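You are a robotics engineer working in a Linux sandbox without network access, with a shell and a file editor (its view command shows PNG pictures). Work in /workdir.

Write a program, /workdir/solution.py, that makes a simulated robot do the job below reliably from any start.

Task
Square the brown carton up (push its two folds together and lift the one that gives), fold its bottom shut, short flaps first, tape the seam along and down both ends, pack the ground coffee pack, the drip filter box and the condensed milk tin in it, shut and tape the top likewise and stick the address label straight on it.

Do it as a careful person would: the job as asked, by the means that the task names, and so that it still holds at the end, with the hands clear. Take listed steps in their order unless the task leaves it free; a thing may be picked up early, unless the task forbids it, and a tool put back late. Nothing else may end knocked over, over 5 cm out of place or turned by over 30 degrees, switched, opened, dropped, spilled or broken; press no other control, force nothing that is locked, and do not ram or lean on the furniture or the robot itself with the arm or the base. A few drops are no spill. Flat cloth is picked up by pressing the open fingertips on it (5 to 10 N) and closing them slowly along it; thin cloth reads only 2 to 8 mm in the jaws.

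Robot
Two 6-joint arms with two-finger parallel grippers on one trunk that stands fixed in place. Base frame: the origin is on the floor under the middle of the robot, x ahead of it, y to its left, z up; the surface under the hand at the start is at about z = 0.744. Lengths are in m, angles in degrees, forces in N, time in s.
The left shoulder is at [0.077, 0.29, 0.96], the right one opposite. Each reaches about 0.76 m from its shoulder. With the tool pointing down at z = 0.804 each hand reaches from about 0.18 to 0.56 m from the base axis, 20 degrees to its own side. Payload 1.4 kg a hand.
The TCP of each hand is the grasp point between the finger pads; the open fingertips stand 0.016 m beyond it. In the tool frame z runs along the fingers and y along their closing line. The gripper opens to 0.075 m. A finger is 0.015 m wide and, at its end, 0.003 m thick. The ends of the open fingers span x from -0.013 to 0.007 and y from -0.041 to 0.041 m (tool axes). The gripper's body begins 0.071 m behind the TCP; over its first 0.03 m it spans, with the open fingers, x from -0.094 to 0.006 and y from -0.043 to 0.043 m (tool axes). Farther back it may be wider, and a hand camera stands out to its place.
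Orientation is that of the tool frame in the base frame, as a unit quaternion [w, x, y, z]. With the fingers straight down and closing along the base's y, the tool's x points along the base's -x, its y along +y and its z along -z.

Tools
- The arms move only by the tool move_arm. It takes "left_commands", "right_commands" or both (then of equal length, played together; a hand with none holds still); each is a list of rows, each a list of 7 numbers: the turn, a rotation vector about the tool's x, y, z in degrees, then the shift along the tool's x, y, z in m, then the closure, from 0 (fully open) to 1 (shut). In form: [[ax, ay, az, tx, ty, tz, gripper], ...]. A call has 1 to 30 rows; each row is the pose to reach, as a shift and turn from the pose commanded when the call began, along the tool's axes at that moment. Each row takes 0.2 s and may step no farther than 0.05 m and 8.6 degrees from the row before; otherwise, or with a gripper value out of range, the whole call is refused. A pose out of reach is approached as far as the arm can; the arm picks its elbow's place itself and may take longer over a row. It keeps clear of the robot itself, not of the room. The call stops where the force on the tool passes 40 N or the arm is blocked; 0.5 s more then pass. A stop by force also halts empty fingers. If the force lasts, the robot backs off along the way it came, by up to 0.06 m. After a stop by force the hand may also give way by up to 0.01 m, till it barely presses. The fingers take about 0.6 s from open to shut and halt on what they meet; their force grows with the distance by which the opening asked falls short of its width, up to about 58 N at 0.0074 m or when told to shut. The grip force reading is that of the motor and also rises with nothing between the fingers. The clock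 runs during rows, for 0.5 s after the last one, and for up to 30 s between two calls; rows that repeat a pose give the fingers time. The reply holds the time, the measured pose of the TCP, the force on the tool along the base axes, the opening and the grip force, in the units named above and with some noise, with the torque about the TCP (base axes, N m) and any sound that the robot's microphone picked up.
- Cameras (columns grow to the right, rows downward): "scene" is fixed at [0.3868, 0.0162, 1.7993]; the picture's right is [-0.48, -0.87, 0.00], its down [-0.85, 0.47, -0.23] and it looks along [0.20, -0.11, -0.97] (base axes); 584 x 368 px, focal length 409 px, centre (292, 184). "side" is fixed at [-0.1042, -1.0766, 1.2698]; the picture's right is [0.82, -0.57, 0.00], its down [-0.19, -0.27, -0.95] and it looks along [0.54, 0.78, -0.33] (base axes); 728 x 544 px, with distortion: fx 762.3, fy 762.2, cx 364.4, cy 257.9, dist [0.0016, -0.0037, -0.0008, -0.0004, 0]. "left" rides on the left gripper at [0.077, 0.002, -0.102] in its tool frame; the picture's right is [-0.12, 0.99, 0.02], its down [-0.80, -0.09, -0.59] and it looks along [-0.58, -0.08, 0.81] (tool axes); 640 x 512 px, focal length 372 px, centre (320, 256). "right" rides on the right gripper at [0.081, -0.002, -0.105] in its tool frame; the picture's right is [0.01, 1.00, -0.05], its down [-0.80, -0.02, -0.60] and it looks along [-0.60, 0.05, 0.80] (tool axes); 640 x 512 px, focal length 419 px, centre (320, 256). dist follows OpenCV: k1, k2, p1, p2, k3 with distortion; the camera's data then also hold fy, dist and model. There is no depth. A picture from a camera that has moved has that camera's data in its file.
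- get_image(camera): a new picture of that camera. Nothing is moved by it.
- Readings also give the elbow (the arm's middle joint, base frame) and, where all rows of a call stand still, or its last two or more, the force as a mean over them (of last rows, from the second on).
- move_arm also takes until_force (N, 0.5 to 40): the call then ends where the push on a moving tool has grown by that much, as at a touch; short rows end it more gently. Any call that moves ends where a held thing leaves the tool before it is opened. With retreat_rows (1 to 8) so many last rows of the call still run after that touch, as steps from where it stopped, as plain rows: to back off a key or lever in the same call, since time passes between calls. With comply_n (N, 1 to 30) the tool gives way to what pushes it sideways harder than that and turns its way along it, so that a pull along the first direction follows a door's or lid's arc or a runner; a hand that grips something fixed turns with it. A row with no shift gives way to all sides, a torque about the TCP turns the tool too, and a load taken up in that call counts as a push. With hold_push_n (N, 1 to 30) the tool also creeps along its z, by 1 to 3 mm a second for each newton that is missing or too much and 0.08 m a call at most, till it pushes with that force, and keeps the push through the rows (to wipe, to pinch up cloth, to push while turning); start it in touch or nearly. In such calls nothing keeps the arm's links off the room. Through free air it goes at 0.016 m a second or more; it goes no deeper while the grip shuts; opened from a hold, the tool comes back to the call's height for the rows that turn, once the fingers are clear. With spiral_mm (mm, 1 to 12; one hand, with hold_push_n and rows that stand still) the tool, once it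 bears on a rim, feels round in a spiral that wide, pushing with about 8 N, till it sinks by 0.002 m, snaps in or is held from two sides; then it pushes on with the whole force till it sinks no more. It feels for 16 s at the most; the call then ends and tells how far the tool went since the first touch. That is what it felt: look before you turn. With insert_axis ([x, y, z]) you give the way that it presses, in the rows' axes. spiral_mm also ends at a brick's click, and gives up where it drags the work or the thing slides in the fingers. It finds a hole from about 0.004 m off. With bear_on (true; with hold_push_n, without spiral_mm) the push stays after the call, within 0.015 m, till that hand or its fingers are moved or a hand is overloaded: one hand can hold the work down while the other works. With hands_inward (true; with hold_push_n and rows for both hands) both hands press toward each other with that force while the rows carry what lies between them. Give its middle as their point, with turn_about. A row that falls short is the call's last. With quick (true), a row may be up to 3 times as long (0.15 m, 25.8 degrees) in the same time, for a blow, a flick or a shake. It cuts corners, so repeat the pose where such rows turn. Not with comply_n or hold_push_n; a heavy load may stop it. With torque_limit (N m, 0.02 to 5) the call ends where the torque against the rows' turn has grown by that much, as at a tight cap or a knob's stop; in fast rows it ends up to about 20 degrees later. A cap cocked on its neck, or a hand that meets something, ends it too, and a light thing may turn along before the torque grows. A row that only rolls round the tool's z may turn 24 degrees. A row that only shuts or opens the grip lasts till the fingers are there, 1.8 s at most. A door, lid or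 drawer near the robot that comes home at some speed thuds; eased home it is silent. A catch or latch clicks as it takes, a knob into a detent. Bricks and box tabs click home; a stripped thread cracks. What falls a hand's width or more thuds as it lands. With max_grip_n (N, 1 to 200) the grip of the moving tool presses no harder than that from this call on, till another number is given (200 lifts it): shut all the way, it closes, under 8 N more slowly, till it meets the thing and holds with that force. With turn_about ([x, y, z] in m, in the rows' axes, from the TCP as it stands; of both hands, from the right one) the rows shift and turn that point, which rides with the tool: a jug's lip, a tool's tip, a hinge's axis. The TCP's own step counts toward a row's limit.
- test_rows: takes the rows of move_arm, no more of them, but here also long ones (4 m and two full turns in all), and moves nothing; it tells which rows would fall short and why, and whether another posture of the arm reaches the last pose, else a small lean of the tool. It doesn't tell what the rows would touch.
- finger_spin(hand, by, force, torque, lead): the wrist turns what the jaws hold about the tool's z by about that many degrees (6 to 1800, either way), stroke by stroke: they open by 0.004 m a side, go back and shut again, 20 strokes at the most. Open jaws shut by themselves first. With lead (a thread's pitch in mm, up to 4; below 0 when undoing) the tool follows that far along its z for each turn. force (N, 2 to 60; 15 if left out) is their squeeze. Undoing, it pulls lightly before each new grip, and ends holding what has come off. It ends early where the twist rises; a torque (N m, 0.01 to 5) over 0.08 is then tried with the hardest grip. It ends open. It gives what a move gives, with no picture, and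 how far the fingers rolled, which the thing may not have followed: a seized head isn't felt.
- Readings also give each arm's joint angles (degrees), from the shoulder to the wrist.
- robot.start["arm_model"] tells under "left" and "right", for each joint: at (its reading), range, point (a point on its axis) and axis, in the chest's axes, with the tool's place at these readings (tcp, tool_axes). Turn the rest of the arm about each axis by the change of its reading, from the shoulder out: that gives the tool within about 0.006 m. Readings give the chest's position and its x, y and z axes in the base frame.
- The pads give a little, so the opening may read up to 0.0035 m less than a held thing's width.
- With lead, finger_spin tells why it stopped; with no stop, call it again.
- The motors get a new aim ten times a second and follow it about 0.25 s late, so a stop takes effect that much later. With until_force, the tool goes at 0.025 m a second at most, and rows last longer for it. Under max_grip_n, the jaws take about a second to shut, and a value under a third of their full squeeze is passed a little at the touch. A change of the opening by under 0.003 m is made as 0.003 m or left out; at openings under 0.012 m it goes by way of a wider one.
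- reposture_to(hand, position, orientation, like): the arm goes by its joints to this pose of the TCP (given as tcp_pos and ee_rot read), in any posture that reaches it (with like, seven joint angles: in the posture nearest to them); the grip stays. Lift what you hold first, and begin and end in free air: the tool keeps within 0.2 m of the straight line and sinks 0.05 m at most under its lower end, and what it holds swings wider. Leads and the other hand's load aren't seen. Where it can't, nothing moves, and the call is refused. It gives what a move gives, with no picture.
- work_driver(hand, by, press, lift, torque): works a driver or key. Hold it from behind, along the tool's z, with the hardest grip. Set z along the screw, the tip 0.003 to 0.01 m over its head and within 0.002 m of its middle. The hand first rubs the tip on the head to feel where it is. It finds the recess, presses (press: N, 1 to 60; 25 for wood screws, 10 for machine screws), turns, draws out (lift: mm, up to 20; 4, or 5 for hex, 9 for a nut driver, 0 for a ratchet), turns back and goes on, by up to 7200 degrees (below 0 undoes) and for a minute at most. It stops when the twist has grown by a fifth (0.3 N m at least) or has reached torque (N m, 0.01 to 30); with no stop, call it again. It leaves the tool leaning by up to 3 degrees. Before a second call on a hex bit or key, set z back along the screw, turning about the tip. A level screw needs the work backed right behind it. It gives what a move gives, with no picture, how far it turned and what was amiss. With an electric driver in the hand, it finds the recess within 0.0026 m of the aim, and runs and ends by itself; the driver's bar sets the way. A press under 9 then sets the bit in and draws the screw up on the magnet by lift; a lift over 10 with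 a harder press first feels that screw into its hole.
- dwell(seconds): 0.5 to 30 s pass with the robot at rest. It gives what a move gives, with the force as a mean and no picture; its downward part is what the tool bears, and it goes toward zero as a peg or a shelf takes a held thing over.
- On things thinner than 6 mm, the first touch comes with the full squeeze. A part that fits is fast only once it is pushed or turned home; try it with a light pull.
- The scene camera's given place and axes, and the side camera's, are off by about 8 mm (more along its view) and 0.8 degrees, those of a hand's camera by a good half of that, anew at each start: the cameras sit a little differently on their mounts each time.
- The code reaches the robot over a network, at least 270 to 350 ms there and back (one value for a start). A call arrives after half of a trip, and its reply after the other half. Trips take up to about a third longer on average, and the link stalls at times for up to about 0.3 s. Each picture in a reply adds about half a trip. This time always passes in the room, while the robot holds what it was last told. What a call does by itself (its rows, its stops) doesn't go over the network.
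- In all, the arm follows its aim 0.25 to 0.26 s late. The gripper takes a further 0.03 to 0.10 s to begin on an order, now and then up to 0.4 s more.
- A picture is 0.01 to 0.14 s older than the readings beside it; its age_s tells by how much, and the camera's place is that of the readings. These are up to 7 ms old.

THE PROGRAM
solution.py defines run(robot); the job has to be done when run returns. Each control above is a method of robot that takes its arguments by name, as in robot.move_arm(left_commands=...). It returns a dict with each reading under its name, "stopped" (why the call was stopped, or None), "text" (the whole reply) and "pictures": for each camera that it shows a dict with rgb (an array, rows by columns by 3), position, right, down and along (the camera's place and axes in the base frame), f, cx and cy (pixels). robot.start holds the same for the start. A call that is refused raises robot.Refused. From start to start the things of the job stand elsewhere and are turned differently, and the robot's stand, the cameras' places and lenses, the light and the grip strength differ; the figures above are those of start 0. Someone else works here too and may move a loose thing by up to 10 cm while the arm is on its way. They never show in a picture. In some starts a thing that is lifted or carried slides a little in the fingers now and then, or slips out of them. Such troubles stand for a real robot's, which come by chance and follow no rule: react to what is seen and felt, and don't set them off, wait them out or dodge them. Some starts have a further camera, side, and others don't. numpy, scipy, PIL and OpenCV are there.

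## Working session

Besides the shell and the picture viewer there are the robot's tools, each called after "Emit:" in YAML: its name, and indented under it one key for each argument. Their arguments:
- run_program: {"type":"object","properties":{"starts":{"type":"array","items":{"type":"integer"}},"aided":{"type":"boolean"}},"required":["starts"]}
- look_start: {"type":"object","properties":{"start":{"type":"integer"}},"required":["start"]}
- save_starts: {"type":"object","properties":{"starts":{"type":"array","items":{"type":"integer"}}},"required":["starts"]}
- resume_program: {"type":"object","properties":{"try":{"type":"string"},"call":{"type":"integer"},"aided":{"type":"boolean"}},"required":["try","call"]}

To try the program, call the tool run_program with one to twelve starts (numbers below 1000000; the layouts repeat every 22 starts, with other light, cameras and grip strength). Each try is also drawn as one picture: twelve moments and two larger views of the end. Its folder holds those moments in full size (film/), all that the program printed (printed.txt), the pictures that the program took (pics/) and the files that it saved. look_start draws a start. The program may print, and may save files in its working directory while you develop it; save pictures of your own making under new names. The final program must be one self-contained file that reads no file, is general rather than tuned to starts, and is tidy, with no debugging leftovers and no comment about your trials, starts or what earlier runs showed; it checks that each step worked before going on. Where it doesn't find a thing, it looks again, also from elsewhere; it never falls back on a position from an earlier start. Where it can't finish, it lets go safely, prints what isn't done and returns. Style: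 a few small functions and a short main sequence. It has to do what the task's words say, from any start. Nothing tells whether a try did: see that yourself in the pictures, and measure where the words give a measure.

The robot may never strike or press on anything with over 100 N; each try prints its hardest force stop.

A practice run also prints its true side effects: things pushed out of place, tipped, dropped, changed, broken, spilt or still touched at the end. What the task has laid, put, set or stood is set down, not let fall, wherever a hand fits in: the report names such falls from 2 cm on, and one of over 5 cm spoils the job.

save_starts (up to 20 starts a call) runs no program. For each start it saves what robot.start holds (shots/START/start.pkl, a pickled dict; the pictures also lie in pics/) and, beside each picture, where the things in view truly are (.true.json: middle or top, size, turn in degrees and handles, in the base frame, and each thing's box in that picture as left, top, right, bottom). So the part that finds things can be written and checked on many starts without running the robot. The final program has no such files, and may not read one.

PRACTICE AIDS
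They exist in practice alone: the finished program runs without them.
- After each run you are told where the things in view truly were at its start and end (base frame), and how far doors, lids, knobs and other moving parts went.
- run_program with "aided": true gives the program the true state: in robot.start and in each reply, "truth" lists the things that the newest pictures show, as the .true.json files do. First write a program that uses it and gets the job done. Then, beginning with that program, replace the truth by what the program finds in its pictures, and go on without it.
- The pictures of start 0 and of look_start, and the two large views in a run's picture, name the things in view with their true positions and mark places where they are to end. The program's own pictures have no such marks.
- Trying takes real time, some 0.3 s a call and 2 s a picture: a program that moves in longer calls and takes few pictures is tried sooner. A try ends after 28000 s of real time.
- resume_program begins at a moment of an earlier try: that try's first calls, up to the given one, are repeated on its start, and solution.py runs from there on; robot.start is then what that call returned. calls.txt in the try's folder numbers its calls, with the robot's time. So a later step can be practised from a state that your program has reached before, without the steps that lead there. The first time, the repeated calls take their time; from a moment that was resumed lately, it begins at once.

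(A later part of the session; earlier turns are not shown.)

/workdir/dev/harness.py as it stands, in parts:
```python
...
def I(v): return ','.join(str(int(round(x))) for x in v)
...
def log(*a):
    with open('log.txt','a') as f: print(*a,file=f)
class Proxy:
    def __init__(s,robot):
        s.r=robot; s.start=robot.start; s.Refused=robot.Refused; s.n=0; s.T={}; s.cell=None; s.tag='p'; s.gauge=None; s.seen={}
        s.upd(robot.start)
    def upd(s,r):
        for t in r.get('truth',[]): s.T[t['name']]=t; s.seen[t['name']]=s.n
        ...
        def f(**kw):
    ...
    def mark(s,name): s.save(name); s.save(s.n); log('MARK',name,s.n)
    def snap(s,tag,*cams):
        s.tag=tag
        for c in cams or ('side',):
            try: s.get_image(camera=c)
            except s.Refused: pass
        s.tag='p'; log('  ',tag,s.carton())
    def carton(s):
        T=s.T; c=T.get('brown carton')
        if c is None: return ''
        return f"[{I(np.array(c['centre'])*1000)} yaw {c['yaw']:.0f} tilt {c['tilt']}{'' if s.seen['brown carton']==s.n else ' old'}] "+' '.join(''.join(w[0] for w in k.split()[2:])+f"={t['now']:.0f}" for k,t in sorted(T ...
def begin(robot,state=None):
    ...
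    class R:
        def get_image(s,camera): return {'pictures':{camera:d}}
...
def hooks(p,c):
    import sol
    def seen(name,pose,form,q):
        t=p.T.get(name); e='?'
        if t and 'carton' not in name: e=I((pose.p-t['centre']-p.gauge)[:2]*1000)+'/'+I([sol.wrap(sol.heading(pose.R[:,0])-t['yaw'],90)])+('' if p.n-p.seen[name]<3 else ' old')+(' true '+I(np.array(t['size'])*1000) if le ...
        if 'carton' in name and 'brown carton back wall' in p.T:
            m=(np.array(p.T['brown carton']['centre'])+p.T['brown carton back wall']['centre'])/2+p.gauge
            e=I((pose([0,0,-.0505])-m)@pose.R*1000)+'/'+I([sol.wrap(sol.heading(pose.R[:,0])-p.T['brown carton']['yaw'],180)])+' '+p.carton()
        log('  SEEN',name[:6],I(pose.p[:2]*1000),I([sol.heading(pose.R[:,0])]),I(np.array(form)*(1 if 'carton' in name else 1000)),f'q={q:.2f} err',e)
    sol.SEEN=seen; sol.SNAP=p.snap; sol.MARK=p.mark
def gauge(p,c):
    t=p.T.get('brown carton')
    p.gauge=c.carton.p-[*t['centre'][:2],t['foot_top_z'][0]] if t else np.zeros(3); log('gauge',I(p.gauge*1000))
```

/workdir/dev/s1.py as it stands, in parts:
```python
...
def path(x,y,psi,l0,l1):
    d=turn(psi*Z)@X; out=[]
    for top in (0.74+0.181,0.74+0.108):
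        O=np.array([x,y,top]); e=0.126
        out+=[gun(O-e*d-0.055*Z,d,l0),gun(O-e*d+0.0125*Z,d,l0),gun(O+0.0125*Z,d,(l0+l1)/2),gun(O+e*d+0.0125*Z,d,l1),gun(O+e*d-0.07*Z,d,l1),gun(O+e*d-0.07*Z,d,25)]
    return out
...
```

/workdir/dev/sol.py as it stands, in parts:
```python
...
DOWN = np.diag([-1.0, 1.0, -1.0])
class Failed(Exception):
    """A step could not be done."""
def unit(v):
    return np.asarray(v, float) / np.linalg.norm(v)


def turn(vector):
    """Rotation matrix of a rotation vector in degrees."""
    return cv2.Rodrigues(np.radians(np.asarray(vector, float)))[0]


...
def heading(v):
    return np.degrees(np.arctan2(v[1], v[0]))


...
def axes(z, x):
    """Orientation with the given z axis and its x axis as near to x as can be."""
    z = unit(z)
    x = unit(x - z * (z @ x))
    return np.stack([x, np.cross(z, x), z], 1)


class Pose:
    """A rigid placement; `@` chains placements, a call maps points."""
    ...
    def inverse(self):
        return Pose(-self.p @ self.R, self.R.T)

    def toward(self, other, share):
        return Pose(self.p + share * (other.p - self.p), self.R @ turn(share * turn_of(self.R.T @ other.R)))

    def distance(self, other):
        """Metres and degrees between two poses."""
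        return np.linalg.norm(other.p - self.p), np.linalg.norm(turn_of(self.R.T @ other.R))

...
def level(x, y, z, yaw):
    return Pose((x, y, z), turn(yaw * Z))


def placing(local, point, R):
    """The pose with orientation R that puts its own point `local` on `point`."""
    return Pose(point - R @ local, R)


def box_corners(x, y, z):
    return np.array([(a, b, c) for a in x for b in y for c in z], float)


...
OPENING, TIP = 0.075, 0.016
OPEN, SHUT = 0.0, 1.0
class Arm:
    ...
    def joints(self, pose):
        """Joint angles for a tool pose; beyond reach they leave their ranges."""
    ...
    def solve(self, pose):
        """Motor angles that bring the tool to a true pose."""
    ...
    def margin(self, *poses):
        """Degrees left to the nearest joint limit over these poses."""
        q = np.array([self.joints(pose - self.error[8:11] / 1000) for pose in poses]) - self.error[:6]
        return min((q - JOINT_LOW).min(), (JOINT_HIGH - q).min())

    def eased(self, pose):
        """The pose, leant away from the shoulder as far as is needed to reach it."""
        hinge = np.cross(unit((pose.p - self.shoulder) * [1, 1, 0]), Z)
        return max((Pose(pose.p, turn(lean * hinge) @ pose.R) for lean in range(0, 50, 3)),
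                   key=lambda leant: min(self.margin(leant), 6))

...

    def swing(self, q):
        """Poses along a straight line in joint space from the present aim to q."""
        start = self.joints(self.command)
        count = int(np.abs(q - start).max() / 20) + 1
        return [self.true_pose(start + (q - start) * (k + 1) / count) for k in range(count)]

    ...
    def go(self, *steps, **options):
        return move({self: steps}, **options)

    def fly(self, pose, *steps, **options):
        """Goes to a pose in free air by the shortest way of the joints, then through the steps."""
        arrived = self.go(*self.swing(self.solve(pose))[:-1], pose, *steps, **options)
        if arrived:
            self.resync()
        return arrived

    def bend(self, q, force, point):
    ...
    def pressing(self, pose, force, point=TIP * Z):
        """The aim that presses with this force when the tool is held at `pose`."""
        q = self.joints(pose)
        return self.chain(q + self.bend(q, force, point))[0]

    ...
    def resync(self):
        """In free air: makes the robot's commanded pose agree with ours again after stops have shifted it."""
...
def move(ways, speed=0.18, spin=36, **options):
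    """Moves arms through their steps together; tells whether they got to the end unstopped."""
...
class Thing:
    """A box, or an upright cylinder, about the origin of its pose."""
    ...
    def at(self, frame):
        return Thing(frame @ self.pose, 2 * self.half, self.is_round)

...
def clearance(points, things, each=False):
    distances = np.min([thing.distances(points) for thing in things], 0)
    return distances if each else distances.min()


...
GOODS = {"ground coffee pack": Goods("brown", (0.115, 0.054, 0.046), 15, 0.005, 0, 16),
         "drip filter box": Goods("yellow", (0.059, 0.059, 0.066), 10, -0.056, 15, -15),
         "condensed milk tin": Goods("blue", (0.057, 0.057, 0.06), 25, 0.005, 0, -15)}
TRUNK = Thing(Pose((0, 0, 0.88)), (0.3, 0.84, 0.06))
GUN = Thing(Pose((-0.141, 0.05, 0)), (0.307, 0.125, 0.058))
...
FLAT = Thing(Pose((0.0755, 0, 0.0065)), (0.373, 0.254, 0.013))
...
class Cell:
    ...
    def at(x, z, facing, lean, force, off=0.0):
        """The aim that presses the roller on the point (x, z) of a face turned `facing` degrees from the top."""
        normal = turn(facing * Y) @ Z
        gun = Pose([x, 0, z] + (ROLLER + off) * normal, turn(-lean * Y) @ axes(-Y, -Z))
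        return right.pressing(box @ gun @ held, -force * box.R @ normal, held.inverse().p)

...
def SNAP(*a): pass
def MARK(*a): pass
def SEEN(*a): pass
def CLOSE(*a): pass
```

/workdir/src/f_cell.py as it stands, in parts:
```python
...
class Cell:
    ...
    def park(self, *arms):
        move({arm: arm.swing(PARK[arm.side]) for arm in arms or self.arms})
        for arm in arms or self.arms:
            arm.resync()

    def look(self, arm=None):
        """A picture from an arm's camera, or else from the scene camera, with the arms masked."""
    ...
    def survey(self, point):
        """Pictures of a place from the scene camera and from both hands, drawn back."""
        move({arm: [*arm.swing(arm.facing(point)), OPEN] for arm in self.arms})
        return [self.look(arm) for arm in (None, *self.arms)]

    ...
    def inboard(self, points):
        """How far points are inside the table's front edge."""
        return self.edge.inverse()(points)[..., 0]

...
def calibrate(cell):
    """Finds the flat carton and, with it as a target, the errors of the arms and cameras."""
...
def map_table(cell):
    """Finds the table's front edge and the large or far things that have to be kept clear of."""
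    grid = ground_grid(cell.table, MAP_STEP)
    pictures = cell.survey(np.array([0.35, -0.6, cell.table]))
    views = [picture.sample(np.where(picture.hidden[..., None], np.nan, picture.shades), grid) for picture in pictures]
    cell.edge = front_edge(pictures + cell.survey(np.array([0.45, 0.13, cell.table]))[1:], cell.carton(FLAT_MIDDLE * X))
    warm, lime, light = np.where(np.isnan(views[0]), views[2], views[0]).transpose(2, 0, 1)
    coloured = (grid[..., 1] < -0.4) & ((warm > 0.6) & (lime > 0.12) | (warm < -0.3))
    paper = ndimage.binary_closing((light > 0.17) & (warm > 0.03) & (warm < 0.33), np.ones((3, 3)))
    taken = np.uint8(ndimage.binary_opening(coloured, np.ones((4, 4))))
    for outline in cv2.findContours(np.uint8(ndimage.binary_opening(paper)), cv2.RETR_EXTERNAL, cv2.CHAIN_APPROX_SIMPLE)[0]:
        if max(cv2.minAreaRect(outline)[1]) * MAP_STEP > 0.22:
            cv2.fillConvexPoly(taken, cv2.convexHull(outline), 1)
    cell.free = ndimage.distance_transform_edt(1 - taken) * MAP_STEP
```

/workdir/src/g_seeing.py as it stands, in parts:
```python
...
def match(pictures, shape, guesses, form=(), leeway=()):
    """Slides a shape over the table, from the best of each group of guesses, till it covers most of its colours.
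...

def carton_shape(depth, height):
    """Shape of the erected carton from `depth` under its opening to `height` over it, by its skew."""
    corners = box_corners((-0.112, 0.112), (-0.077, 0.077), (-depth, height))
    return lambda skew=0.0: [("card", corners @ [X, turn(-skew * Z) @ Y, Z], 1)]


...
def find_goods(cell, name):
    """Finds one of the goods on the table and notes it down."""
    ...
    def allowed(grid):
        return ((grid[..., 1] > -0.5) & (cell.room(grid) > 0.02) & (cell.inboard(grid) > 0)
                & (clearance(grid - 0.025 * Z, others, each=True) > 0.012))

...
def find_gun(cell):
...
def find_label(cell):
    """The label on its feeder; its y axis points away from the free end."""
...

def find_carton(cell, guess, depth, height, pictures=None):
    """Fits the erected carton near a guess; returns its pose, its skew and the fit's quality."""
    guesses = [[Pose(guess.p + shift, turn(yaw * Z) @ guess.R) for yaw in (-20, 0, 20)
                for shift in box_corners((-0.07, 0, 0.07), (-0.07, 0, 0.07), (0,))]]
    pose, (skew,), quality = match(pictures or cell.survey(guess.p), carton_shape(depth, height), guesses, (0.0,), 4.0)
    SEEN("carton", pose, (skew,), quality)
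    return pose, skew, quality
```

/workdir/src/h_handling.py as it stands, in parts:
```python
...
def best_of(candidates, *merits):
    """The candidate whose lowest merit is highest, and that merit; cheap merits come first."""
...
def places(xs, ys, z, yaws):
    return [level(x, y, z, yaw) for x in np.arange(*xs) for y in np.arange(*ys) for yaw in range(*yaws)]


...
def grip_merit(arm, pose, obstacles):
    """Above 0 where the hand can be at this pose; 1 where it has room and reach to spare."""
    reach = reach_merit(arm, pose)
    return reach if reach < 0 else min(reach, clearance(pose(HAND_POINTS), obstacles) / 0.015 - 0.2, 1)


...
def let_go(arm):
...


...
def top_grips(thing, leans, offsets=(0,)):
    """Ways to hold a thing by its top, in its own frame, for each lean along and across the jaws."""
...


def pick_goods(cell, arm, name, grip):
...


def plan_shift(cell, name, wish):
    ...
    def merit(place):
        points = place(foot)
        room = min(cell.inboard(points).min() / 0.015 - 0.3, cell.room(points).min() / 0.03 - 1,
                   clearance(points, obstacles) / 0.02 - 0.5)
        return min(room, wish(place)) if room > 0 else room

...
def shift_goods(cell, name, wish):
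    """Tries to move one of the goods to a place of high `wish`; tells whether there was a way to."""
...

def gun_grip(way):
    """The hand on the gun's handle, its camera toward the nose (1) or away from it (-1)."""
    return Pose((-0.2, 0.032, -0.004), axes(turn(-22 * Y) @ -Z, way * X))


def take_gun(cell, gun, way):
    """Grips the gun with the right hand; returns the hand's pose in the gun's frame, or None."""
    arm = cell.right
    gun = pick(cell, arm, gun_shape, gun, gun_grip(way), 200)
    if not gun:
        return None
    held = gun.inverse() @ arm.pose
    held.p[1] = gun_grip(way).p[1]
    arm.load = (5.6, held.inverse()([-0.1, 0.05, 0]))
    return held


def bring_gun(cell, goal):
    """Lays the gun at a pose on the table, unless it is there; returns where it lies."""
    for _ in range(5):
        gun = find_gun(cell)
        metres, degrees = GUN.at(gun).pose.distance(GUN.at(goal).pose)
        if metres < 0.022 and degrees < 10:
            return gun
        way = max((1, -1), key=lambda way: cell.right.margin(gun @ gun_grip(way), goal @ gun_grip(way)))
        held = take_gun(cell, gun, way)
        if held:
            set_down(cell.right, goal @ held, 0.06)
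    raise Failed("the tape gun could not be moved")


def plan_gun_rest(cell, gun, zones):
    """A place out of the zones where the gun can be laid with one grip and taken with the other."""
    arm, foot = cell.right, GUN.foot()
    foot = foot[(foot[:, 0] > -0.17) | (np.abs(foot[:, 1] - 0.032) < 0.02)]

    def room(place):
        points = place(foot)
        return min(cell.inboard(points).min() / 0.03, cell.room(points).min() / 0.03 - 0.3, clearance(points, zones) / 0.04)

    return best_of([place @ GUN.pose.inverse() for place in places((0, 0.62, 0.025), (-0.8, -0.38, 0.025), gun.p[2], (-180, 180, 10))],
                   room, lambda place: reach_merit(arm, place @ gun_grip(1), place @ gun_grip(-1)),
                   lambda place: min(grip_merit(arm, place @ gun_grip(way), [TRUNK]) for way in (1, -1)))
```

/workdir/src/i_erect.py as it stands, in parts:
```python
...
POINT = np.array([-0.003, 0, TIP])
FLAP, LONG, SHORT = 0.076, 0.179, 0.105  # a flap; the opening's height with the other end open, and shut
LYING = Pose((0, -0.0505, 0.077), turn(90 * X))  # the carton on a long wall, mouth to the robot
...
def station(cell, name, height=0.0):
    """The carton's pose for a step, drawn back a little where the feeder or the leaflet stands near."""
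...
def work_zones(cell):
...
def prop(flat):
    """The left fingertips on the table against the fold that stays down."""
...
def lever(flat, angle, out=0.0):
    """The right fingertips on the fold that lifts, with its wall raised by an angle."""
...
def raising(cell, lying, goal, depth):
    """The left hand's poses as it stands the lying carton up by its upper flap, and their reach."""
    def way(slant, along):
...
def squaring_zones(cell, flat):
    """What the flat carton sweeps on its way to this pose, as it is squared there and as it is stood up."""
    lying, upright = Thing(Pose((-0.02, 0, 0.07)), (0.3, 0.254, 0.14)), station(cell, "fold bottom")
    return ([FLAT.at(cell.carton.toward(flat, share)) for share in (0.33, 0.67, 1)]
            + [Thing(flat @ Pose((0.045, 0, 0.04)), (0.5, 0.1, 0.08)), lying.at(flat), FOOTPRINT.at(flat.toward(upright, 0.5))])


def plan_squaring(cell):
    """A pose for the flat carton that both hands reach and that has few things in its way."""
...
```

View /workdir/pics/m.png

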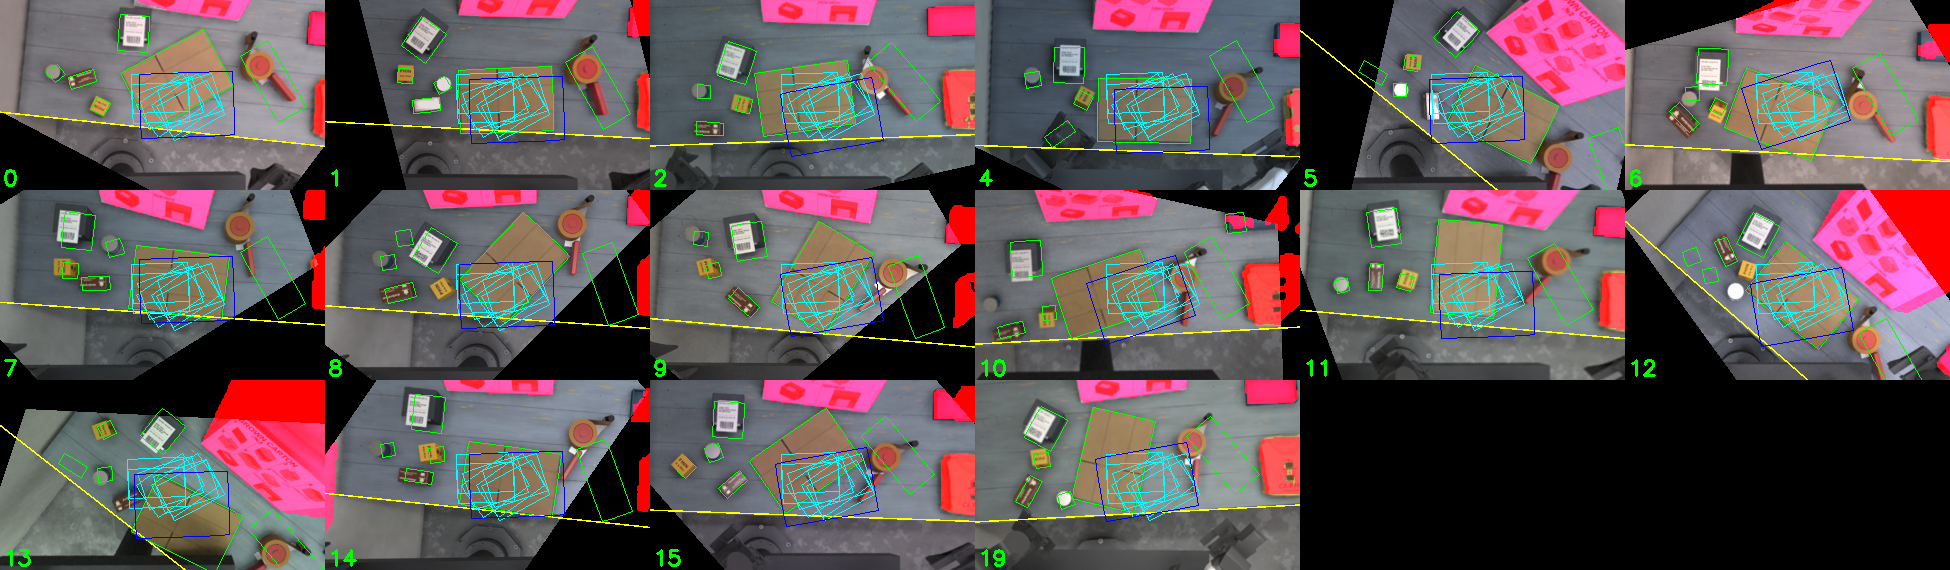

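```bash
cd /workdir && python3 - <<'E'
s=open('src/g_seeing.py').read()
s=s.replace("(grid[..., 1] > -0.5) & (cell.room","(np.hypot(grid[..., 0] - 0.42, grid[..., 1]) < 0.5) & (cell.room")
i=s.index('def find_carton'); s=s[:i]+'''def find_carton(cell, guess, shape, pictures=None):
    """Looks for the carton in one shape near a guess; notes its pose if it is there."""
    guesses = [[Pose(guess.p + shift, turn(yaw * Z) @ guess.R) for yaw in (-20, 0, 20)
                for shift in box_corners((-0.07, 0, 0.07), (-0.07, 0, 0.07), (0,))]]
    pose, skew, quality = match(pictures or cell.survey(guess.p), shape, guesses, (0.0,), 4.0)
    SEEN("carton", pose, skew, quality)
    if quality < 0.75:
        return False
    corners = shape(0)[0][1]
    cell.carton, cell.things["carton"] = pose, Thing(pose @ Pose(corners.mean(0)), np.ptp(corners, axis=0))
    return True


'''
s=s.replace('''def carton_shape(depth, height):''','''def flat_shape(_=0.0):
    return [("card", box_corners((-0.109, 0.26), (-0.125, 0.125), (0.003, 0.011)), 1)]


def carton_shape(depth, height=0.075):''')
open('src/g_seeing.py','w').write(s)
s=open('src/f_cell.py').read()
s=s.replace("(warm < -0.3)","(warm < -0.22)")
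open('src/f_cell.py','w').write(s)
s=open('src/h_handling.py').read()
s=s.replace("cell.inboard(points).min() / 0.015 - 0.3","cell.inboard(points).min() / 0.035 - 0.2")
s=s.replace('''def gun_grip(way):''','''def gun_grip(way, lean=22):''').replace("turn(-22 * Y) @ -Z","turn(-lean * Y) @ -Z")
s=s.replace('''def take_gun(cell, gun, way):''','''GUN_GRIPS = [gun_grip(way, lean) for lean in (22, 10, 34) for way in (1, -1)]


def carrying_grip(arm, gun, goal):
    """The grip that serves best at two poses of the gun, and its merit."""
    return best_of(GUN_GRIPS, lambda grip: min(grip_merit(arm, pose @ grip, [TRUNK]) for pose in (gun, goal)))


def take_gun(cell, gun, grip):''').replace("gun, gun_grip(way), 200)","gun, grip, 200)").replace("held.p[1] = gun_grip(way).p[1]","held.p[1] = grip.p[1]")
s=s.replace('''        way = max((1, -1), key=lambda way: cell.right.margin(gun @ gun_grip(way), goal @ gun_grip(way)))
        held = take_gun(cell, gun, way)
''','''        held = take_gun(cell, gun, carrying_grip(cell.right, gun, goal)[0])
''')
i=s.index('def plan_gun_rest'); s=s[:i]+'''def plan_gun_rest(cell, gun, zones):
    """A place out of the zones, if possible its own, at which the gun can be taken for taping."""
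    arm, foot, middle = cell.right, GUN.foot(), GUN.at(gun).pose
    foot = foot[(foot[:, 0] > -0.17) | (np.abs(foot[:, 1] - 0.032) < 0.02)]

    def room(place):
        points = place(foot)
        metres, degrees = middle.distance(GUN.at(place).pose)
        return min(cell.inboard(points).min() / 0.03, cell.room(points).min() / 0.03 - 0.3, clearance(points, zones) / 0.04,
                   1 if place is gun else 0.8 - metres - degrees / 900)

    rests = places((0, 0.62, 0.025), (-0.8, -0.38, 0.025), gun.p[2], (-180, 180, 10))
    return best_of([gun] + [place @ GUN.pose.inverse() for place in rests], room,
                   lambda place: grip_merit(arm, place @ GUN_GRIPS[0], [TRUNK]), lambda place: carrying_grip(arm, gun, place)[1])


'''
open('src/h_handling.py','w').write(s)
s=open('src/i_erect.py').read()
s=s.replace('''    return ([FLAT.at(cell.carton.toward(flat, share)) for share in (0.33, 0.67, 1)]
            + [''','''    return ([Thing(cell.carton.toward(flat, share) @ FLAT.pose, 1.8 * FLAT.half) for share in (0.33, 0.67)]
            + [FLAT.at(flat), ''')
s+='''def drag_flat(cell, goal):
    """Slides the flat carton under the fingertips of both hands; tells whether it lies at the goal."""
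    if not find_carton(cell, cell.carton, flat_shape):
        raise Failed("the flat carton was lost from sight")
    metres, degrees = cell.carton.distance(goal)
    if metres < 0.018 and degrees < 6:
        return True

    def touch(arm, flat, lift=0.0, force=0):
        point = flat((0.14, 0, 0.014 + lift) if arm is cell.right else (-0.07, 0, 0.011 + lift))
        leant = arm.eased(Pose(point, turn(heading(point - arm.shoulder) * Z) @ turn(-24 * Y) @ DOWN))
        return arm.pressing(placing(POINT, point, leant.R), -force * Z)

    start = cell.carton
    fly({arm: [touch(arm, start, 0.14), SHUT, touch(arm, start, 0.03)] for arm in cell.arms})
    if unmoved(cell, flat_shape):
        move({arm: [touch(arm, start), touch(arm, start, 0, 8)] for arm in cell.arms}, speed=0.04)
        move({arm: [touch(arm, start.toward(goal, share), 0, 8) for share in np.linspace(0, 1.03, 6)] for arm in cell.arms},
             speed=0.06, spin=20)
        cell.carton = goal
    move({arm: [touch(arm, cell.carton, 0.02), touch(arm, cell.carton, 0.15)] for arm in cell.arms})
    return False


def square_up(cell, height):
    """Pushes the folds together, lifts the one that gives and bends the walls so far that they stay square."""
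    (left, right), flat = cell.arms, cell.carton
    along = flat.R[:, 0]
    stop, beside = prop(flat), lever(flat, 0, 0.014) - 0.002 * Z
    fly({left: [left.eased(stop + 0.13 * Z), SHUT, stop + 0.03 * Z], right: [right.eased(beside + 0.13 * Z), SHUT, beside + 0.03 * Z]})
    if unmoved(cell, flat_shape):
        move({left: [stop, left.pressing(stop, -12 * Z)], right: [beside, right.pressing(beside, -5 * Z)]}, speed=0.03)
        stop, push = left.pose, lever(flat, 0, -0.02)
        push.p[2] = right.pose.p[2] + height
        right.go(push + 0.034 * along + 0.002 * Z, push + 0.03 * along, push, speed=0.02)
        move({left: [left.pressing(stop, 15 * along - 12 * Z)], right: [right.pressing(push, -20 * along)]}, speed=0.03)
        SNAP('q')
        if (right.pose(POINT) - left.pose(POINT)) @ along > 0.345:
            flat += ((right.pose(POINT) - flat.p) @ along - 0.258) * along
            raise_walls(cell, flat, stop)
        else:
            move({left: [stop], right: [push + 0.03 * along + 0.01 * Z]}, speed=0.06)
    move({arm: [arm.eased(arm.aim + 0.12 * Z)] for arm in cell.arms if arm.aim.p[2] < 1})
    if find_carton(cell, flat @ Pose(-0.025 * X) @ LYING, carton_shape(LONG)):
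        return True
    find_carton(cell, flat, flat_shape)
    return False


def raise_walls(cell, flat, stop):
    left, right = cell.arms
    arc = ((12, 23), (25, 16), (40, 7), (55, 2), (70, 0), (85, 0))
    move({left: [left.pressing(stop, force / 2 * flat.R[:, 0] - 12 * Z) for _, force in arc],
          right: [right.pressing(lever(flat, angle), force * unit(flat(-0.11 * X) - lever(flat, angle)(POINT)))
                  for angle, force in arc]}, speed=0.05)
    right.go(right.pressing(lever(flat, 88), -6 * Z), speed=0.03)
    left.go(stop, stop + 0.03 * Z - 0.005 * flat.R[:, 0], left.eased(stop + 0.2 * Z - 0.07 * flat.R[:, 0]))
    cell.park(left)
    right.go(*[right.pressing(lever(flat, angle), -4 * Z) for angle in (95, 105, 115, 125, 135, *[143] * 8)], speed=0.05)
    SNAP('r')
    right.go(*[right.pressing(lever(flat, angle), -Z) for angle in (135, 125, 115, 105, 95, 90)],
             lever(flat, 90) + 0.04 * Z, speed=0.05)


def stand_up(cell, name, depth):
    """Stands the lying carton up at a station, mouth upward; tells whether it stands."""
    left, goal = cell.left, station(cell, name, depth)
    (first, *way), _ = raising(cell, cell.carton, goal, depth)
    left.fly(first @ Pose(-0.07 * Z) + 0.06 * Z, OPEN, first @ Pose(-0.07 * Z))
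    if unmoved(cell, carton_shape(depth)) and left.go(first, SHUT, SHUT, speed=0.08, max_grip_n=40):
        if left.go(*way, speed=0.1, spin=25):
            left.go(way[-1] - 0.02 * Z, speed=0.04)
    left.go(0.3, 0.3, left.aim @ Pose(-0.08 * Z))
    pictures = cell.survey(goal.p)
    if find_carton(cell, goal, carton_shape(depth), pictures):
        return True
    if find_carton(cell, cell.carton, carton_shape(depth), pictures):
        return False
    raise Failed("the carton neither stands nor lies where it should")


def clasp(cell, foot, *steps, **options):
    """Moves the fingertips at the carton's end walls through steps of (y, z, distance off the wall, force)."""
    tilts = {cell.left: axes((0.4, -0.7, -0.6), -Z), cell.right: axes((0.15, 0.85, -0.5), -Z)}
    return {arm: [arm.pressing(placing(POINT, foot((arm.sign * (0.1158 + off), y, z)), tilts[arm]), -force * arm.sign * foot.R[:, 0])
                  for y, z, off, force in steps] for arm in cell.arms}


def slide(cell, goal, y, z, shape):
    """Takes the carton between the fingertips and slides it to a goal on the table; tells whether it is held."""
    foot = cell.carton + (cell.table - cell.carton.p[2]) * Z
    fly({arm: [poses[0], SHUT, poses[1]] for arm, poses in clasp(cell, foot, (y, 0.22, 0.05, 0), (y, z, 0.03, 0)).items()})
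    if not unmoved(cell, shape):
        move(clasp(cell, foot, (y, 0.22, 0.05, 0)))
        return False
    move(clasp(cell, foot, (y, z, 0, 0), (y, z, 0, 9)), speed=0.05)
    ways = [clasp(cell, foot.toward(goal, share), (y, z + 0.006 * share, 0, 9)) for share in np.linspace(0, 1, 6)]
    move({arm: [way[arm][0] for way in ways] for arm in cell.arms}, speed=0.06)
    return True


def tip_over(cell):
    """Lays the carton, which stands on its open flaps, down with its mouth to the robot; tells whether it lies."""
    foot, standing = station(cell, "tip"), carton_shape(LONG, 0.002)
    if not find_carton(cell, cell.carton, standing):
        raise Failed("the taped carton was lost from sight")
    if not slide(cell, foot, -0.045, 0.127, standing):
        return False
    if move(clasp(cell, foot, (-0.02, 0.17, 0, 9), (-0.01, 0.192, 0, 9), (0.02, 0.15, 0, 9), (0.045, 0.122, 0, 9)), speed=0.04):
        move(clasp(cell, foot, (0.045, 0.122, 0, 0)), speed=0.08)
    move(clasp(cell, foot, (0.045, 0.125, 0.03, 0), (0, 0.22, 0.05, 0)), speed=0.1)
    cell.carton = foot + LONG * Z
    return find_carton(cell, foot @ Pose(0.024 * Y) @ LYING, carton_shape(SHORT))


'''
s=s.replace("def clasp(cell, foot, *steps, **options):\n    \"\"\"Moves the fingertips at the carton's end walls through steps of","def clasp(cell, foot, *steps):\n    \"\"\"Both hands' poses at the carton's end walls for steps of")
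open('src/i_erect.py','w').write(s)
open('src/g_seeing.py','a').write('''def unmoved(cell, shape):
    """Whether the scene camera still shows the carton where it was found."""
    pose, _, quality = match([cell.look()], shape, [[cell.carton]])
    CLOSE(cell.carton, pose, quality)
    return pose.distance(cell.carton)[0] < 0.022


''')
s=open('src/b_arm.py').read()
s=s.replace('''        """Goes to a pose in free air by the shortest way of the joints, then through the steps."""
        arrived = self.go(*self.swing(self.solve(pose))[:-1], pose, *steps, **options)
        if arrived:
            self.resync()
        return arrived
''','''        return fly({self: (pose, *steps)}, **options)
''')
s=s.replace("def swing(self, q):","def swing(self, q, count=5):").replace("        count = int(np.abs(q - start).max() / 20) + 1\n","")
s+='''def fly(ways, **options):
    """Like move, but each arm goes to its first pose, in free air, by the shortest way of its joints."""
    arrived = move({arm: [*arm.swing(arm.solve(steps[0]))[:-1], *steps] for arm, steps in ways.items()}, **options)
    if arrived:
        for arm in ways:
            arm.resync()
    return arrived


'''
open('src/b_arm.py','w').write(s)
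E
cat > src/l_pack.py <<'E'
# ---------------------------------------------------------------- packing

FLOOR = 0.0075


def stow(cell, name, grip):
    """Takes one of the goods with the right hand and sets it down in the carton."""
    arm, goods, thing = cell.right, GOODS[name], cell.things[name]
    tilt = turn(goods.across * X) @ turn(goods.along * Y) @ DOWN
    foot = (Pose(R=tilt) @ grip.inverse())(box_corners(*np.outer(thing.half, (-1, 1))))[:, 2].min()

    def over(share, height):
        """Tool pose with the thing's foot at this height over the table, that share of the way to its wall."""
        place = (goods.place * (0.5 + share / 2), share * y, cell.table + height - foot - cell.carton.p[2])
        return arm.eased(cell.carton @ Pose(place, tilt))

    if not pick_goods(cell, arm, name, grip):
        return False
    y = np.sign(goods.across) * (0.056 - arm.gap / 2)
    if not (arm.go(*[arm.eased(arm.aim + rise * Z) for rise in (0.04, 0.12, 0.21)], speed=0.1)
            and arm.fly(over(0.3, 0.21), speed=0.12)):
        let_go(arm)
        return False
    if arm.go(over(0.3, 0.15), over(0.5, 0.1), over(1, 0.058), speed=0.08):
        arm.go(over(1, FLOOR), speed=0.04)
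    SNAP('s')
    arm.go(*[max(1 - (arm.gap + 0.012) / OPENING, OPEN)] * 2, over(0.8, 0.05), speed=0.06)
    arm.go(over(0.3, 0.12), over(0.3, 0.19))
    return True


def pack(cell, name):
    """Brings one of the goods within the right hand's reach, or into the carton; tells whether it is in."""
    thing = find_goods(cell, name)
    find_carton(cell, cell.carton, carton_shape(SHORT))
    obstacles, grips = cell.obstacles(name), top_grips(thing, [(GOODS[name].along, 0)])

    def best_grip(place):
        return best_of(grips, lambda grip: grip_merit(cell.right, place @ grip, obstacles))

    grip, merit = best_grip(thing.pose)
    if merit <= 0:
        if not shift_goods(cell, name, lambda place: best_grip(place)[1]):
            raise Failed(f"the {name} cannot be brought within reach")
        return False
    if not stow(cell, name, grip):
        return False
    del cell.things[name]
    return True


E
cat > src/n_main.py <<'E'
# ---------------------------------------------------------------- the job

def insist(what, step, *args, tries=4):
    if not any(step(*args) for _ in range(tries)):
        raise Failed(f"{what} did not work")


def clear_away(cell, name, zones):
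    """Moves one of the goods out of the zones; tells whether it needs no moving, or cannot be moved."""
    thing = find_goods(cell, name)
    foot = thing.pose.inverse()(thing.foot())
    return clearance(thing.foot(), zones) > 0.008 or not shift_goods(cell, name, lambda place: min(
        clearance(place(foot), zones) / 0.03 - 0.3, 1.3 - 2 * np.linalg.norm(place.p[:2] - [0.4, 0.1])))


def make_room(cell):
    """Finds everything, clears the middle of the table and slides the flat carton there; returns the gun's own pose."""
    map_table(cell)
    find_label(cell)
    for name in GOODS:
        find_goods(cell, name)
    gun = find_gun(cell)
    zones = work_zones(cell)
    cell.gun_rest, _ = plan_gun_rest(cell, gun, zones + [cell.things["carton"], FLAT.at(level(0.41, -0.12, cell.table, -88))])
    bring_gun(cell, cell.gun_rest)
    flat, _ = plan_squaring(cell)
    zones += squaring_zones(cell, flat)
    for name in GOODS:
        if clearance(cell.things[name].foot(), zones) < 0.008:
            insist(f"moving the {name} aside", clear_away, cell, name, zones)
    MARK('cleared')
    insist("sliding the flat carton", drag_flat, cell, flat)
    return gun


def erect(cell):
    if not any(square_up(cell, height) for height in (0.006, 0.004, 0.008, 0.006)):
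        raise Failed("the carton did not open")
    MARK('tube')
    insist("standing the carton up", stand_up, cell, "fold bottom", LONG)


E
python3 - <<'E'
s=open('/workdir/dev/harness.py').read()
s=s.replace("    sol.SEEN=seen;","    sol.CLOSE=lambda a,b,q:log('  CLOSE',I((b.p-a.p)[:2]*1000),I([a.distance(b)[1]]),f'q={q:.2f}')\n    sol.SEEN=seen;")
s=s.replace("for c in cams or ('side',):","for c in cams or ('side' if 'side' in s.cams else 'scene',):")
s=s.replace("        s.upd(robot.start)\n","        s.upd(robot.start); s.cams=['side']\n")
s=s.replace("            except s.Refused: pass\n","            except s.Refused:\n                if not cams and not hasattr(s,'dry') and c=='side': s.cams=[]; s.get_image(camera='scene')\n")
s+='''
def guarded(p,f):
    import sol,traceback
    try: f()
    except sol.Failed as e: log('FAILED',e); print('FAILED',e)
    except Exception: log('FAILED',traceback.format_exc()[-900:]); print('CRASH')
    p.mark('end')
'''
open('/workdir/dev/harness.py','w').write(s)
E
cat > dev/sum.sh <<'E'
#!/bin/bash
# sum.sh [runprefix] [pattern]: notable log lines of all starts of a run
cd /workdir; r=${1:-$(ls runs | tail -1 | cut -c1-3)}
for d in runs/${r}_*; do echo "== $d"; grep -E "${2:-FAILED|MARK|OOR|stop|left the|thud|crack|repos}" $d/log.txt | sed -E 's/^(#[0-9]+( repos)?).*g=-?[0-9]+/\1/' | cut -c1-${W:-150} | tr '\n' ';'; echo; done
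E
chmod +x dev/sum.sh
dev/b.sh x <<'E'
def run(robot):
    p,c=begin(robot); hooks(p,c)
    def job():
        calibrate(c); gauge(p,c); p.mark('cal')
        c.home=make_room(c); p.mark('room')
        erect(c); p.mark('inverted')
    guarded(p,job)
E
grep -c . dev/sol.py; python3 -c "
import sys; sys.path.insert(0,'dev'); import sol"; grep -n "side" runs/010_start18/calls.txt | head -3
```

```text
1187
```

Emit:
run_program:
  starts: [34,41]
  aided: true

```text
start 34: the program ran to its end; ended at 537 s after 263 calls; force stops 0; side effects: drip filter box was let fall 3 cm into its place; picture: runs/062_start34/film.png
truly, at the start (base frame, m): ground coffee pack middle [0.596, 0.089, 0.759], turned 24.0 degrees; brown carton inside top [0.437, -0.129, 0.816], turned -129.0 degrees; drip filter box middle [0.512, 0.005, 0.77], turned -18.0 degrees; condensed milk tin middle [0.431, 0.05, 0.768], turned -125.0 degrees; address label middle [0.653, -0.032, 0.812], turned -117.0 degrees; brown carton back bottom flap middle [0.308, -0.218, 0.748], turned to 0.0 degrees (shut 90.0, open 0.0); brown carton front bottom flap middle [0.403, -0.101, 0.739], turned to 0.0 degrees (shut 90.0, open 0.0); brown carton back wall middle [0.377, -0.274, 0.748], turned to 178.0 degrees (shut 90.0, open 0.0); brown carton left bottom flap middle [0.428, -0.077, 0.745], turned to 0.0 degrees (shut 90.0, open 0.0); brown carton left wall middle [0.494, -0.13, 0.745], turned to 2.0 degrees (shut 90.0, open 0.0); brown carton back top flap middle [0.446, -0.33, 0.748], turned to 0.0 degrees (shut 90.0, open 0.0); brown carton front top flap middle [0.54, -0.214, 0.739], turned to 0.0 degrees (shut 90.0, open 0.0); brown carton left top flap middle [0.559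, -0.184, 0.745], turned to 0.0 degrees (shut 90.0, open 0.0); red tape gun middle [0.214, -0.468, 0.766], turned 16.0 degrees; label feeder middle [0.676, -0.044, 0.775], turned -117.0 degrees
truly, at the end (base frame, m): brown carton middle [0.366, -0.031, 0.739], turned -83.0 degrees; ground coffee pack middle [0.605, 0.118, 0.759], turned 10.0 degrees; drip filter box middle [0.53, 0.036, 0.765], turned 149.0 degrees; condensed milk tin middle [0.56, 0.181, 0.768], turned -73.0 degrees; address label middle [0.653, -0.032, 0.812], turned -117.0 degrees; brown carton back bottom flap middle [0.281, -0.068, 0.891], turned to -0.3 degrees (shut 90.0, open 0.0); brown carton right bottom flap middle [0.297, -0.165, 0.814], turned to 0.7 degrees (shut 90.0, open 0.0); brown carton back wall middle [0.369, -0.056, 0.89], turned to 99.8 degrees (shut 90.0, open 0.0); brown carton left bottom flap middle [0.269, 0.056, 0.815], turned to 0.2 degrees (shut 90.0, open 0.0); brown carton right wall middle [0.382, -0.155, 0.814], turned to 80.2 degrees (shut 90.0, open 0.0); brown carton left wall middle [0.353, 0.067, 0.815], turned to 80.2 degrees (shut 90.0, open 0.0); brown carton back top flap middle [0.457, -0.045, 0.891], turned to -0.3 degrees (shut 90.0, open 0.0); brown carton left top flap middle [0.437, 0.079, 0.815], turned to -0.8 degrees (shut 90.0, open 0.0); brown carton right top flap middle [0.466, -0.144, 0.814], turned to 0.4 degrees (shut 90.0, open 0.0); brown carton front bottom flap middle [0.278, -0.042, 0.74], turned to 1.1 degrees (shut 90.0, open 0.0); red tape gun middle [0.185, -0.496, 0.766], turned -1.0 degrees
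truly, parts that move: brown carton back bottom flap turns from 90 (shut) to 0 (open) degrees: 0 at the start, -0.5 to 0 on the way, -0.3 at the end; brown carton front bottom flap turns from 90 (shut) to 0 (open) degrees: 0 at the start, 0 to 1.1 on the way, 1.1 at the end; brown carton back wall turns from 90 (shut) to 0 (open) degrees: 178 at the start, 45 to 178 on the way, 99.8 at the end; brown carton left bottom flap turns from 90 (shut) to 0 (open) degrees: 0 at the start, 0 to 0.2 on the way, 0.2 at the end; brown carton left wall turns from 90 (shut) to 0 (open) degrees: 2 at the start, 2 to 135 on the way, 80.2 at the end; brown carton back top flap turns from 90 (shut) to 0 (open) degrees: 0 at the start, -0.5 to 0 on the way, -0.3 at the end; brown carton front top flap turns from 90 (shut) to 0 (open) degrees: 0 at the start, 0 to 0.9 on the way, 0.9 at the end; brown carton left top flap turns from 90 (shut) to 0 (open) degrees: 0 at the start, -0.8 to 0 on the way, -0.8 at the end
FAILED standing the carton up did not work

start 41: the program ran to its end; ended at 251 s after 136 calls; force stops 0; side effects: none; picture: runs/062_start41/film.png
truly, at the start (base frame, m): brown carton middle [0.451, -0.059, 0.735], turned -13.0 degrees; ground coffee pack middle [0.392, 0.26, 0.753], turned 150.0 degrees; brown carton inside top [0.441, -0.103, 0.812], turned -13.0 degrees; drip filter box middle [0.513, 0.205, 0.769], turned 99.0 degrees; condensed milk tin middle [0.359, 0.111, 0.762], turned 136.0 degrees; address label middle [0.634, 0.203, 0.809], turned -118.0 degrees; brown carton left bottom flap middle [0.398, -0.135, 0.742], turned to 0.0 degrees (shut 90.0, open 0.0); brown carton left wall middle [0.417, -0.052, 0.742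], turned to 2.0 degrees (shut 90.0, open 0.0); brown carton left top flap middle [0.435, 0.031, 0.742], turned to 0.0 degrees (shut 90.0, open 0.0); brown carton front bottom flap middle [0.431, -0.146, 0.735], turned to 0.0 degrees (shut 90.0, open 0.0); brown carton front top flap middle [0.47, 0.027, 0.735], turned to 0.0 degrees (shut 90.0, open 0.0); brown carton back bottom flap middle [0.578, -0.179, 0.744], turned to 0.0 degrees (shut 90.0, open 0.0); brown carton back wall middle [0.597, -0.092, 0.744], turned to 178.0 degrees (shut 90.0, open 0.0); brown carton right bottom flap middle [0.613, -0.182, 0.738], turned to -0.0 degrees (shut 90.0, open 0.0); brown carton back top flap middle [0.616, -0.005, 0.744], turned to 0.0 degrees (shut 90.0, open 0.0); label feeder middle [0.657, 0.191, 0.771], turned -118.0 degrees
truly, at the end (base frame, m): brown carton middle [0.409, -0.145, 0.735], turned -70.0 degrees; ground coffee pack middle [0.392, 0.26, 0.753], turned 150.0 degrees; brown carton inside top [0.367, -0.16, 0.812], turned -70.0 degrees; drip filter box middle [0.513, 0.205, 0.769], turned 99.0 degrees; condensed milk tin middle [0.359, 0.111, 0.762], turned 136.0 degrees; address label middle [0.634, 0.203, 0.809], turned -118.0 degrees; brown carton back wall middle [0.461, -0.285, 0.744], turned to 178.0 degrees (shut 90.0, open 0.0); brown carton left wall middle [0.397, -0.112, 0.742], turned to 2.0 degrees (shut 90.0, open 0.0); brown carton back bottom flap middle [0.378, -0.316, 0.744], turned to 0.5 degrees (shut 90.0, open 0.0); brown carton right bottom flap middle [0.394, -0.348, 0.738], turned to -0.1 degrees (shut 90.0, open 0.0); brown carton left top flap middle [0.476, -0.082, 0.742], turned to 0.0 degrees (shut 90.0, open 0.0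); brown carton left bottom flap middle [0.317, -0.141, 0.742], turned to 0.0 degrees (shut 90.0, open 0.0); brown carton back top flap middle [0.545, -0.254, 0.744], turned to 0.0 degrees (shut 90.0, open 0.0); brown carton front top flap middle [0.492, -0.114, 0.735], turned to 0.0 degrees (shut 90.0, open 0.0); brown carton front bottom flap middle [0.326, -0.175, 0.735], turned to 0.1 degrees (shut 90.0, open 0.0); red tape gun middle [0.573, -0.483, 0.763], turned 40.0 degrees
truly, parts that move: brown carton left bottom flap turns from 90 (shut) to 0 (open) degrees: 0 at the start, 0 to 0 on the way, 0 at the end; brown carton left wall turns from 90 (shut) to 0 (open) degrees: 2 at the start, 2 to 2 on the way, 2 at the end; brown carton left top flap turns from 90 (shut) to 0 (open) degrees: 0 at the start, 0 to 0 on the way, 0 at the end; brown carton front bottom flap turns from 90 (shut) to 0 (open) degrees: 0 at the start, 0 to 0.1 on the way, 0.1 at the end; brown carton front top flap turns from 90 (shut) to 0 (open) degrees: 0 at the start, 0 to 0 on the way, 0 at the end; brown carton back bottom flap turns from 90 (shut) to 0 (open) degrees: 0 at the start, 0 to 0.5 on the way, 0.5 at the end; brown carton back wall turns from 90 (shut) to 0 (open) degrees: 178 at the start, 178 to 178 on the way, 178 at the end; brown carton right bottom flap turns from 90 (shut) to 0 (open) degrees: -0 at the start, -0.1 to -0 on the way, -0.1 at the end
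FAILED sliding the flat carton did not work
```

```bash
cd /workdir && dev/sum.sh 062 "FAILED|MARK|OOR|stop|left the|thud|crack|repos|SEEN|CLOSE|^   [a-z] "
```

```text
== runs/062_start34
#2 repos;#27 repos;MARK cal 50;  SEEN addres 647,-38 -118  q=0.77 err -1,-1/-1;  SEEN ground 590,84 24 107,50,45 q=0.62 err 0,-1/0 true 108,53,44;  SEEN drip f 508,0 163 54,56,70 q=0.71 err 1,-1/1 true 56,56,66;  SEEN conden 427,45 0 58,57,62 q=0.41 err 2,-1/35 true 60,60,61;  SEEN red ta 209,-471 17  q=0.87 err 0,2/1;  SEEN red ta 209,-470 17  q=0.84 err 1,2/1;#84 repos;  CLOSE -4,-7 1 q=0.76;  SEEN red ta 179,-500 1  q=0.88 err 0,1/2;  SEEN drip f 508,1 161 54,56,69 q=0.72 err 2,1/-1 true 56,56,66;#105 repos;  CLOSE -2,-3 0 q=0.76;#110 stopped in row 3 (left hand): the held thing left the tool; the commanded pose is now the measured one;  SEEN drip f 519,-7 163 63,57,61 q=0.77 err 0,-1/0 true 56,56,66;  CLOSE -4,1 1 q=0.78;#122 stopped in row 7 (left hand): the held thing left the tool; the commanded pose is now the measured one;  SEEN drip f 524,30 62 57,63,62 q=0.83 err 1,-1/34 true 56,56,66;  SEEN conden 427,44 7 57,57,64 q=0.41 err 1,-1/42 true 60,60,61;#133 repos;  CLOSE -1,-2 16 q=0.45;#140 repos;  SEEN conden 556,176 26 53,57,65 q=0.31 err 2,0/9 true 60,60,61;MARK cleared 147;  SEEN carton 466,-163 -129 0 q=0.97 err -75,1,-57/0 [471,-158,739 yaw -129 tilt 0 old] rw=2;  CLOSE -3,-2 0 q=0.98;  SEEN carton 372,-128 -85 0 q=0.98 err -74,0,-57/1 [377,-123,739 yaw -86 tilt 0] lw=2;#162 repos;  CLOSE 0,0 0 q=0.97;  SEEN carton 365,-132 -83 0 q=0.98 err -74,0,-57/0 [371,-127,739 yaw -83 tilt 0] lw=2;MARK room 170;  CLOSE 1,0 1 q=0.98;#173 the right forearm leant on something, up to 13 N stopped in row 3 (right hand): the arm was blocked; the commanded pose is now the measured one;   q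 [371,-127,739 yaw -83 tilt 0] lw=2;  SEEN carton 321,-194 -83 39 q=0.54 err -18,70,1/0 [371,-127,739 yaw -83 tilt 0] lw=2;  SEEN carton 366,-132 -83 0 q=0.98 err -74,0,-57/0 [371,-127,739 yaw -83 tilt 0] lw=2;#188 repos;  CLOSE 0,0 0 q=0.98;   q [370,-112,739 yaw -82 tilt 0] lw=2;#194 stopped in row 21 (right hand): the arm was blocked (hand on something outside); the commanded pose is now the measured one;#195 stopped in row 18 (right hand): the arm was blocked (hand on something outside); the commanded pose is now the measured one;#198 repos;   r [377,-74,739 yaw -79 tilt 0] lw=2;  SEEN carton 331,-150 -79 44 q=0.55 err -13,70,3/0 [377,-74,739 yaw -79 tilt 0] lw=2;  SEEN carton 373,-78 -79 0 q=0.98 err -75,1,-57/0 [377,-74,739 yaw -79 tilt 0] lw=2;#213 repos;#214 repos;  CLOSE -1,-1 0 q=0.98;   q [374,-59,739 yaw -78 tilt 0] lw=2;   r [366,-36,739 yaw -80 tilt 0] lw=135;  SEEN carton 315,-51 -79 2 q=0.95 err 2,-2,-2/0 [367,-32,739 yaw -79 tilt 0] lw=87;MARK tube 231;#232 left OOR: row 18 (row 18: the arm would meet the robot's body; short by 0.019 m and 2.0 degrees);  CLOSE -5,-3 0 q=0.97;#234 left OOR: row 1 (row 1: the arm would meet the robot's body; short by 0.012 m and 1.0 degrees);#235 left OOR: row 1 (row 1: the arm would meet the robot's body; short by 0.004 m and 1.0 degrees);  SEEN carton 366,-60 -53 16 q=0.57 err 14,-8,50/26 [368,-31,739 yaw -79 tilt 0] lw=83;  SEEN carton 319,-53 -79 6 q=0.95 err 0,-1,-4/0 [368,-31,739 yaw -79 tilt 0] lw=83;#240 left OOR: row 17 (row 17: the arm would meet the robot's body; short by 0.016 m and 1.0 degrees);  CLOSE -6,-9 0 q=0.97;#242 left OOR: row 1 (row 1: the arm would meet the robot's body; short by 0.013 m and 1.0 degrees);#243 left OOR: row 1 (row 1: the arm would meet the robot's body; short by 0.004 m and 1.0 degrees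);  SEEN carton 362,-67 -54 17 q=0.55 err 15,-2,50/25 [358,-38,739 yaw -79 tilt 0] fbf=1 lw=81;  SEEN carton 308,-63 -80 8 q=0.95 err 1,-1,-3/-1 [358,-38,739 yaw -79 tilt 0] fbf=1 lw=81;#248 left OOR: row 17 (row 17: the arm would meet the robot's body; short by 0.013 m and 0.0 degrees);  CLOSE -4,-11 0 q=0.97;#250 left OOR: row 1 (row 1: the arm would meet the robot's body; short by 0.01 m and 1.0 degrees);#251 left OOR: row 1 (row 1: the arm would meet the robot's body; short by 0.004 m and 1.0 degrees);  SEEN carton 359,-66 -81 -4 q=0.51 err 18,-6,51/2 [366,-31,739 yaw -83 tilt 0] fbf=1 lw=80;  SEEN carton 313,-55 -83 9 q=0.96 err 0,-1,-1/0 [366,-31,739 yaw -83 tilt 0] fbf=1 lw=80;#256 left OOR: row 17 (row 17: the arm would meet the robot's body; short by 0.005 m and 0.0 degrees);  CLOSE -3,-11 0 q=0.97;#258 left OOR: row 1 (row 1: the arm would meet the robot's body; short by 0.015 m and 1.0 degrees);#259 left OOR: row 1 (row 1: the arm would meet the robot's body; short by 0.004 m and 1.0 degrees);  SEEN carton 359,-67 -81 -4 q=0.51 err 18,-6,51/2 [366,-31,739 yaw -83 tilt 0] fbf=1 lw=80;  SEEN carton 313,-55 -83 9 q=0.96 err 1,-1,-1/0 [366,-31,739 yaw -83 tilt 0] fbf=1 lw=80;FAILED standing the carton up did not work;MARK end 263;
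== runs/062_start41
#2 repos;MARK cal 49;  SEEN addres 640,204 -119  q=0.73 err 3,0/-1;  SEEN ground 398,263 149 117,52,44 q=0.77 err 3,2/-1 true 121,59,39;  SEEN drip f 519,205 98 57,57,74 q=0.86 err 4,-1/-1 true 57,57,72;  SEEN conden 365,114 -3 54,57,56 q=0.56 err 3,2/41 true 55,55,56;  SEEN red ta 548,-387 -2  q=0.79 err 2,0/1 old;  SEEN red ta 549,-387 -2  q=0.78 err 3,0/1 old;#83 repos;  CLOSE 4,-2 0 q=0.75;  SEEN red ta 576,-482 42  q=0.85 err 0,0/2 old;MARK cleared 98;  SEEN carton 457,-58 -12 0 q=0.96 err -72,2,-56/1 [451,-59,735 yaw -13 tilt 0] lw=2;  CLOSE -3,-1 0 q=0.95;  SEEN carton 429,-132 -51 0 q=0.98 err -75,2,-56/1 [425,-133,735 yaw -52 tilt 0] lw=2;#113 repos;  CLOSE 1,1 1 q=0.92;  SEEN carton 421,-142 -62 0 q=0.98 err -74,3,-56/0 [415,-144,735 yaw -62 tilt 0] lw=2;  CLOSE -4,0 0 q=0.97;  SEEN carton 416,-143 -66 0 q=0.98 err -75,3,-56/1 [411,-145,735 yaw -67 tilt 0] lw=2;#132 repos;  CLOSE -3,-1 0 q=0.97;FAILED sliding the flat carton did not work;MARK end 136;
```

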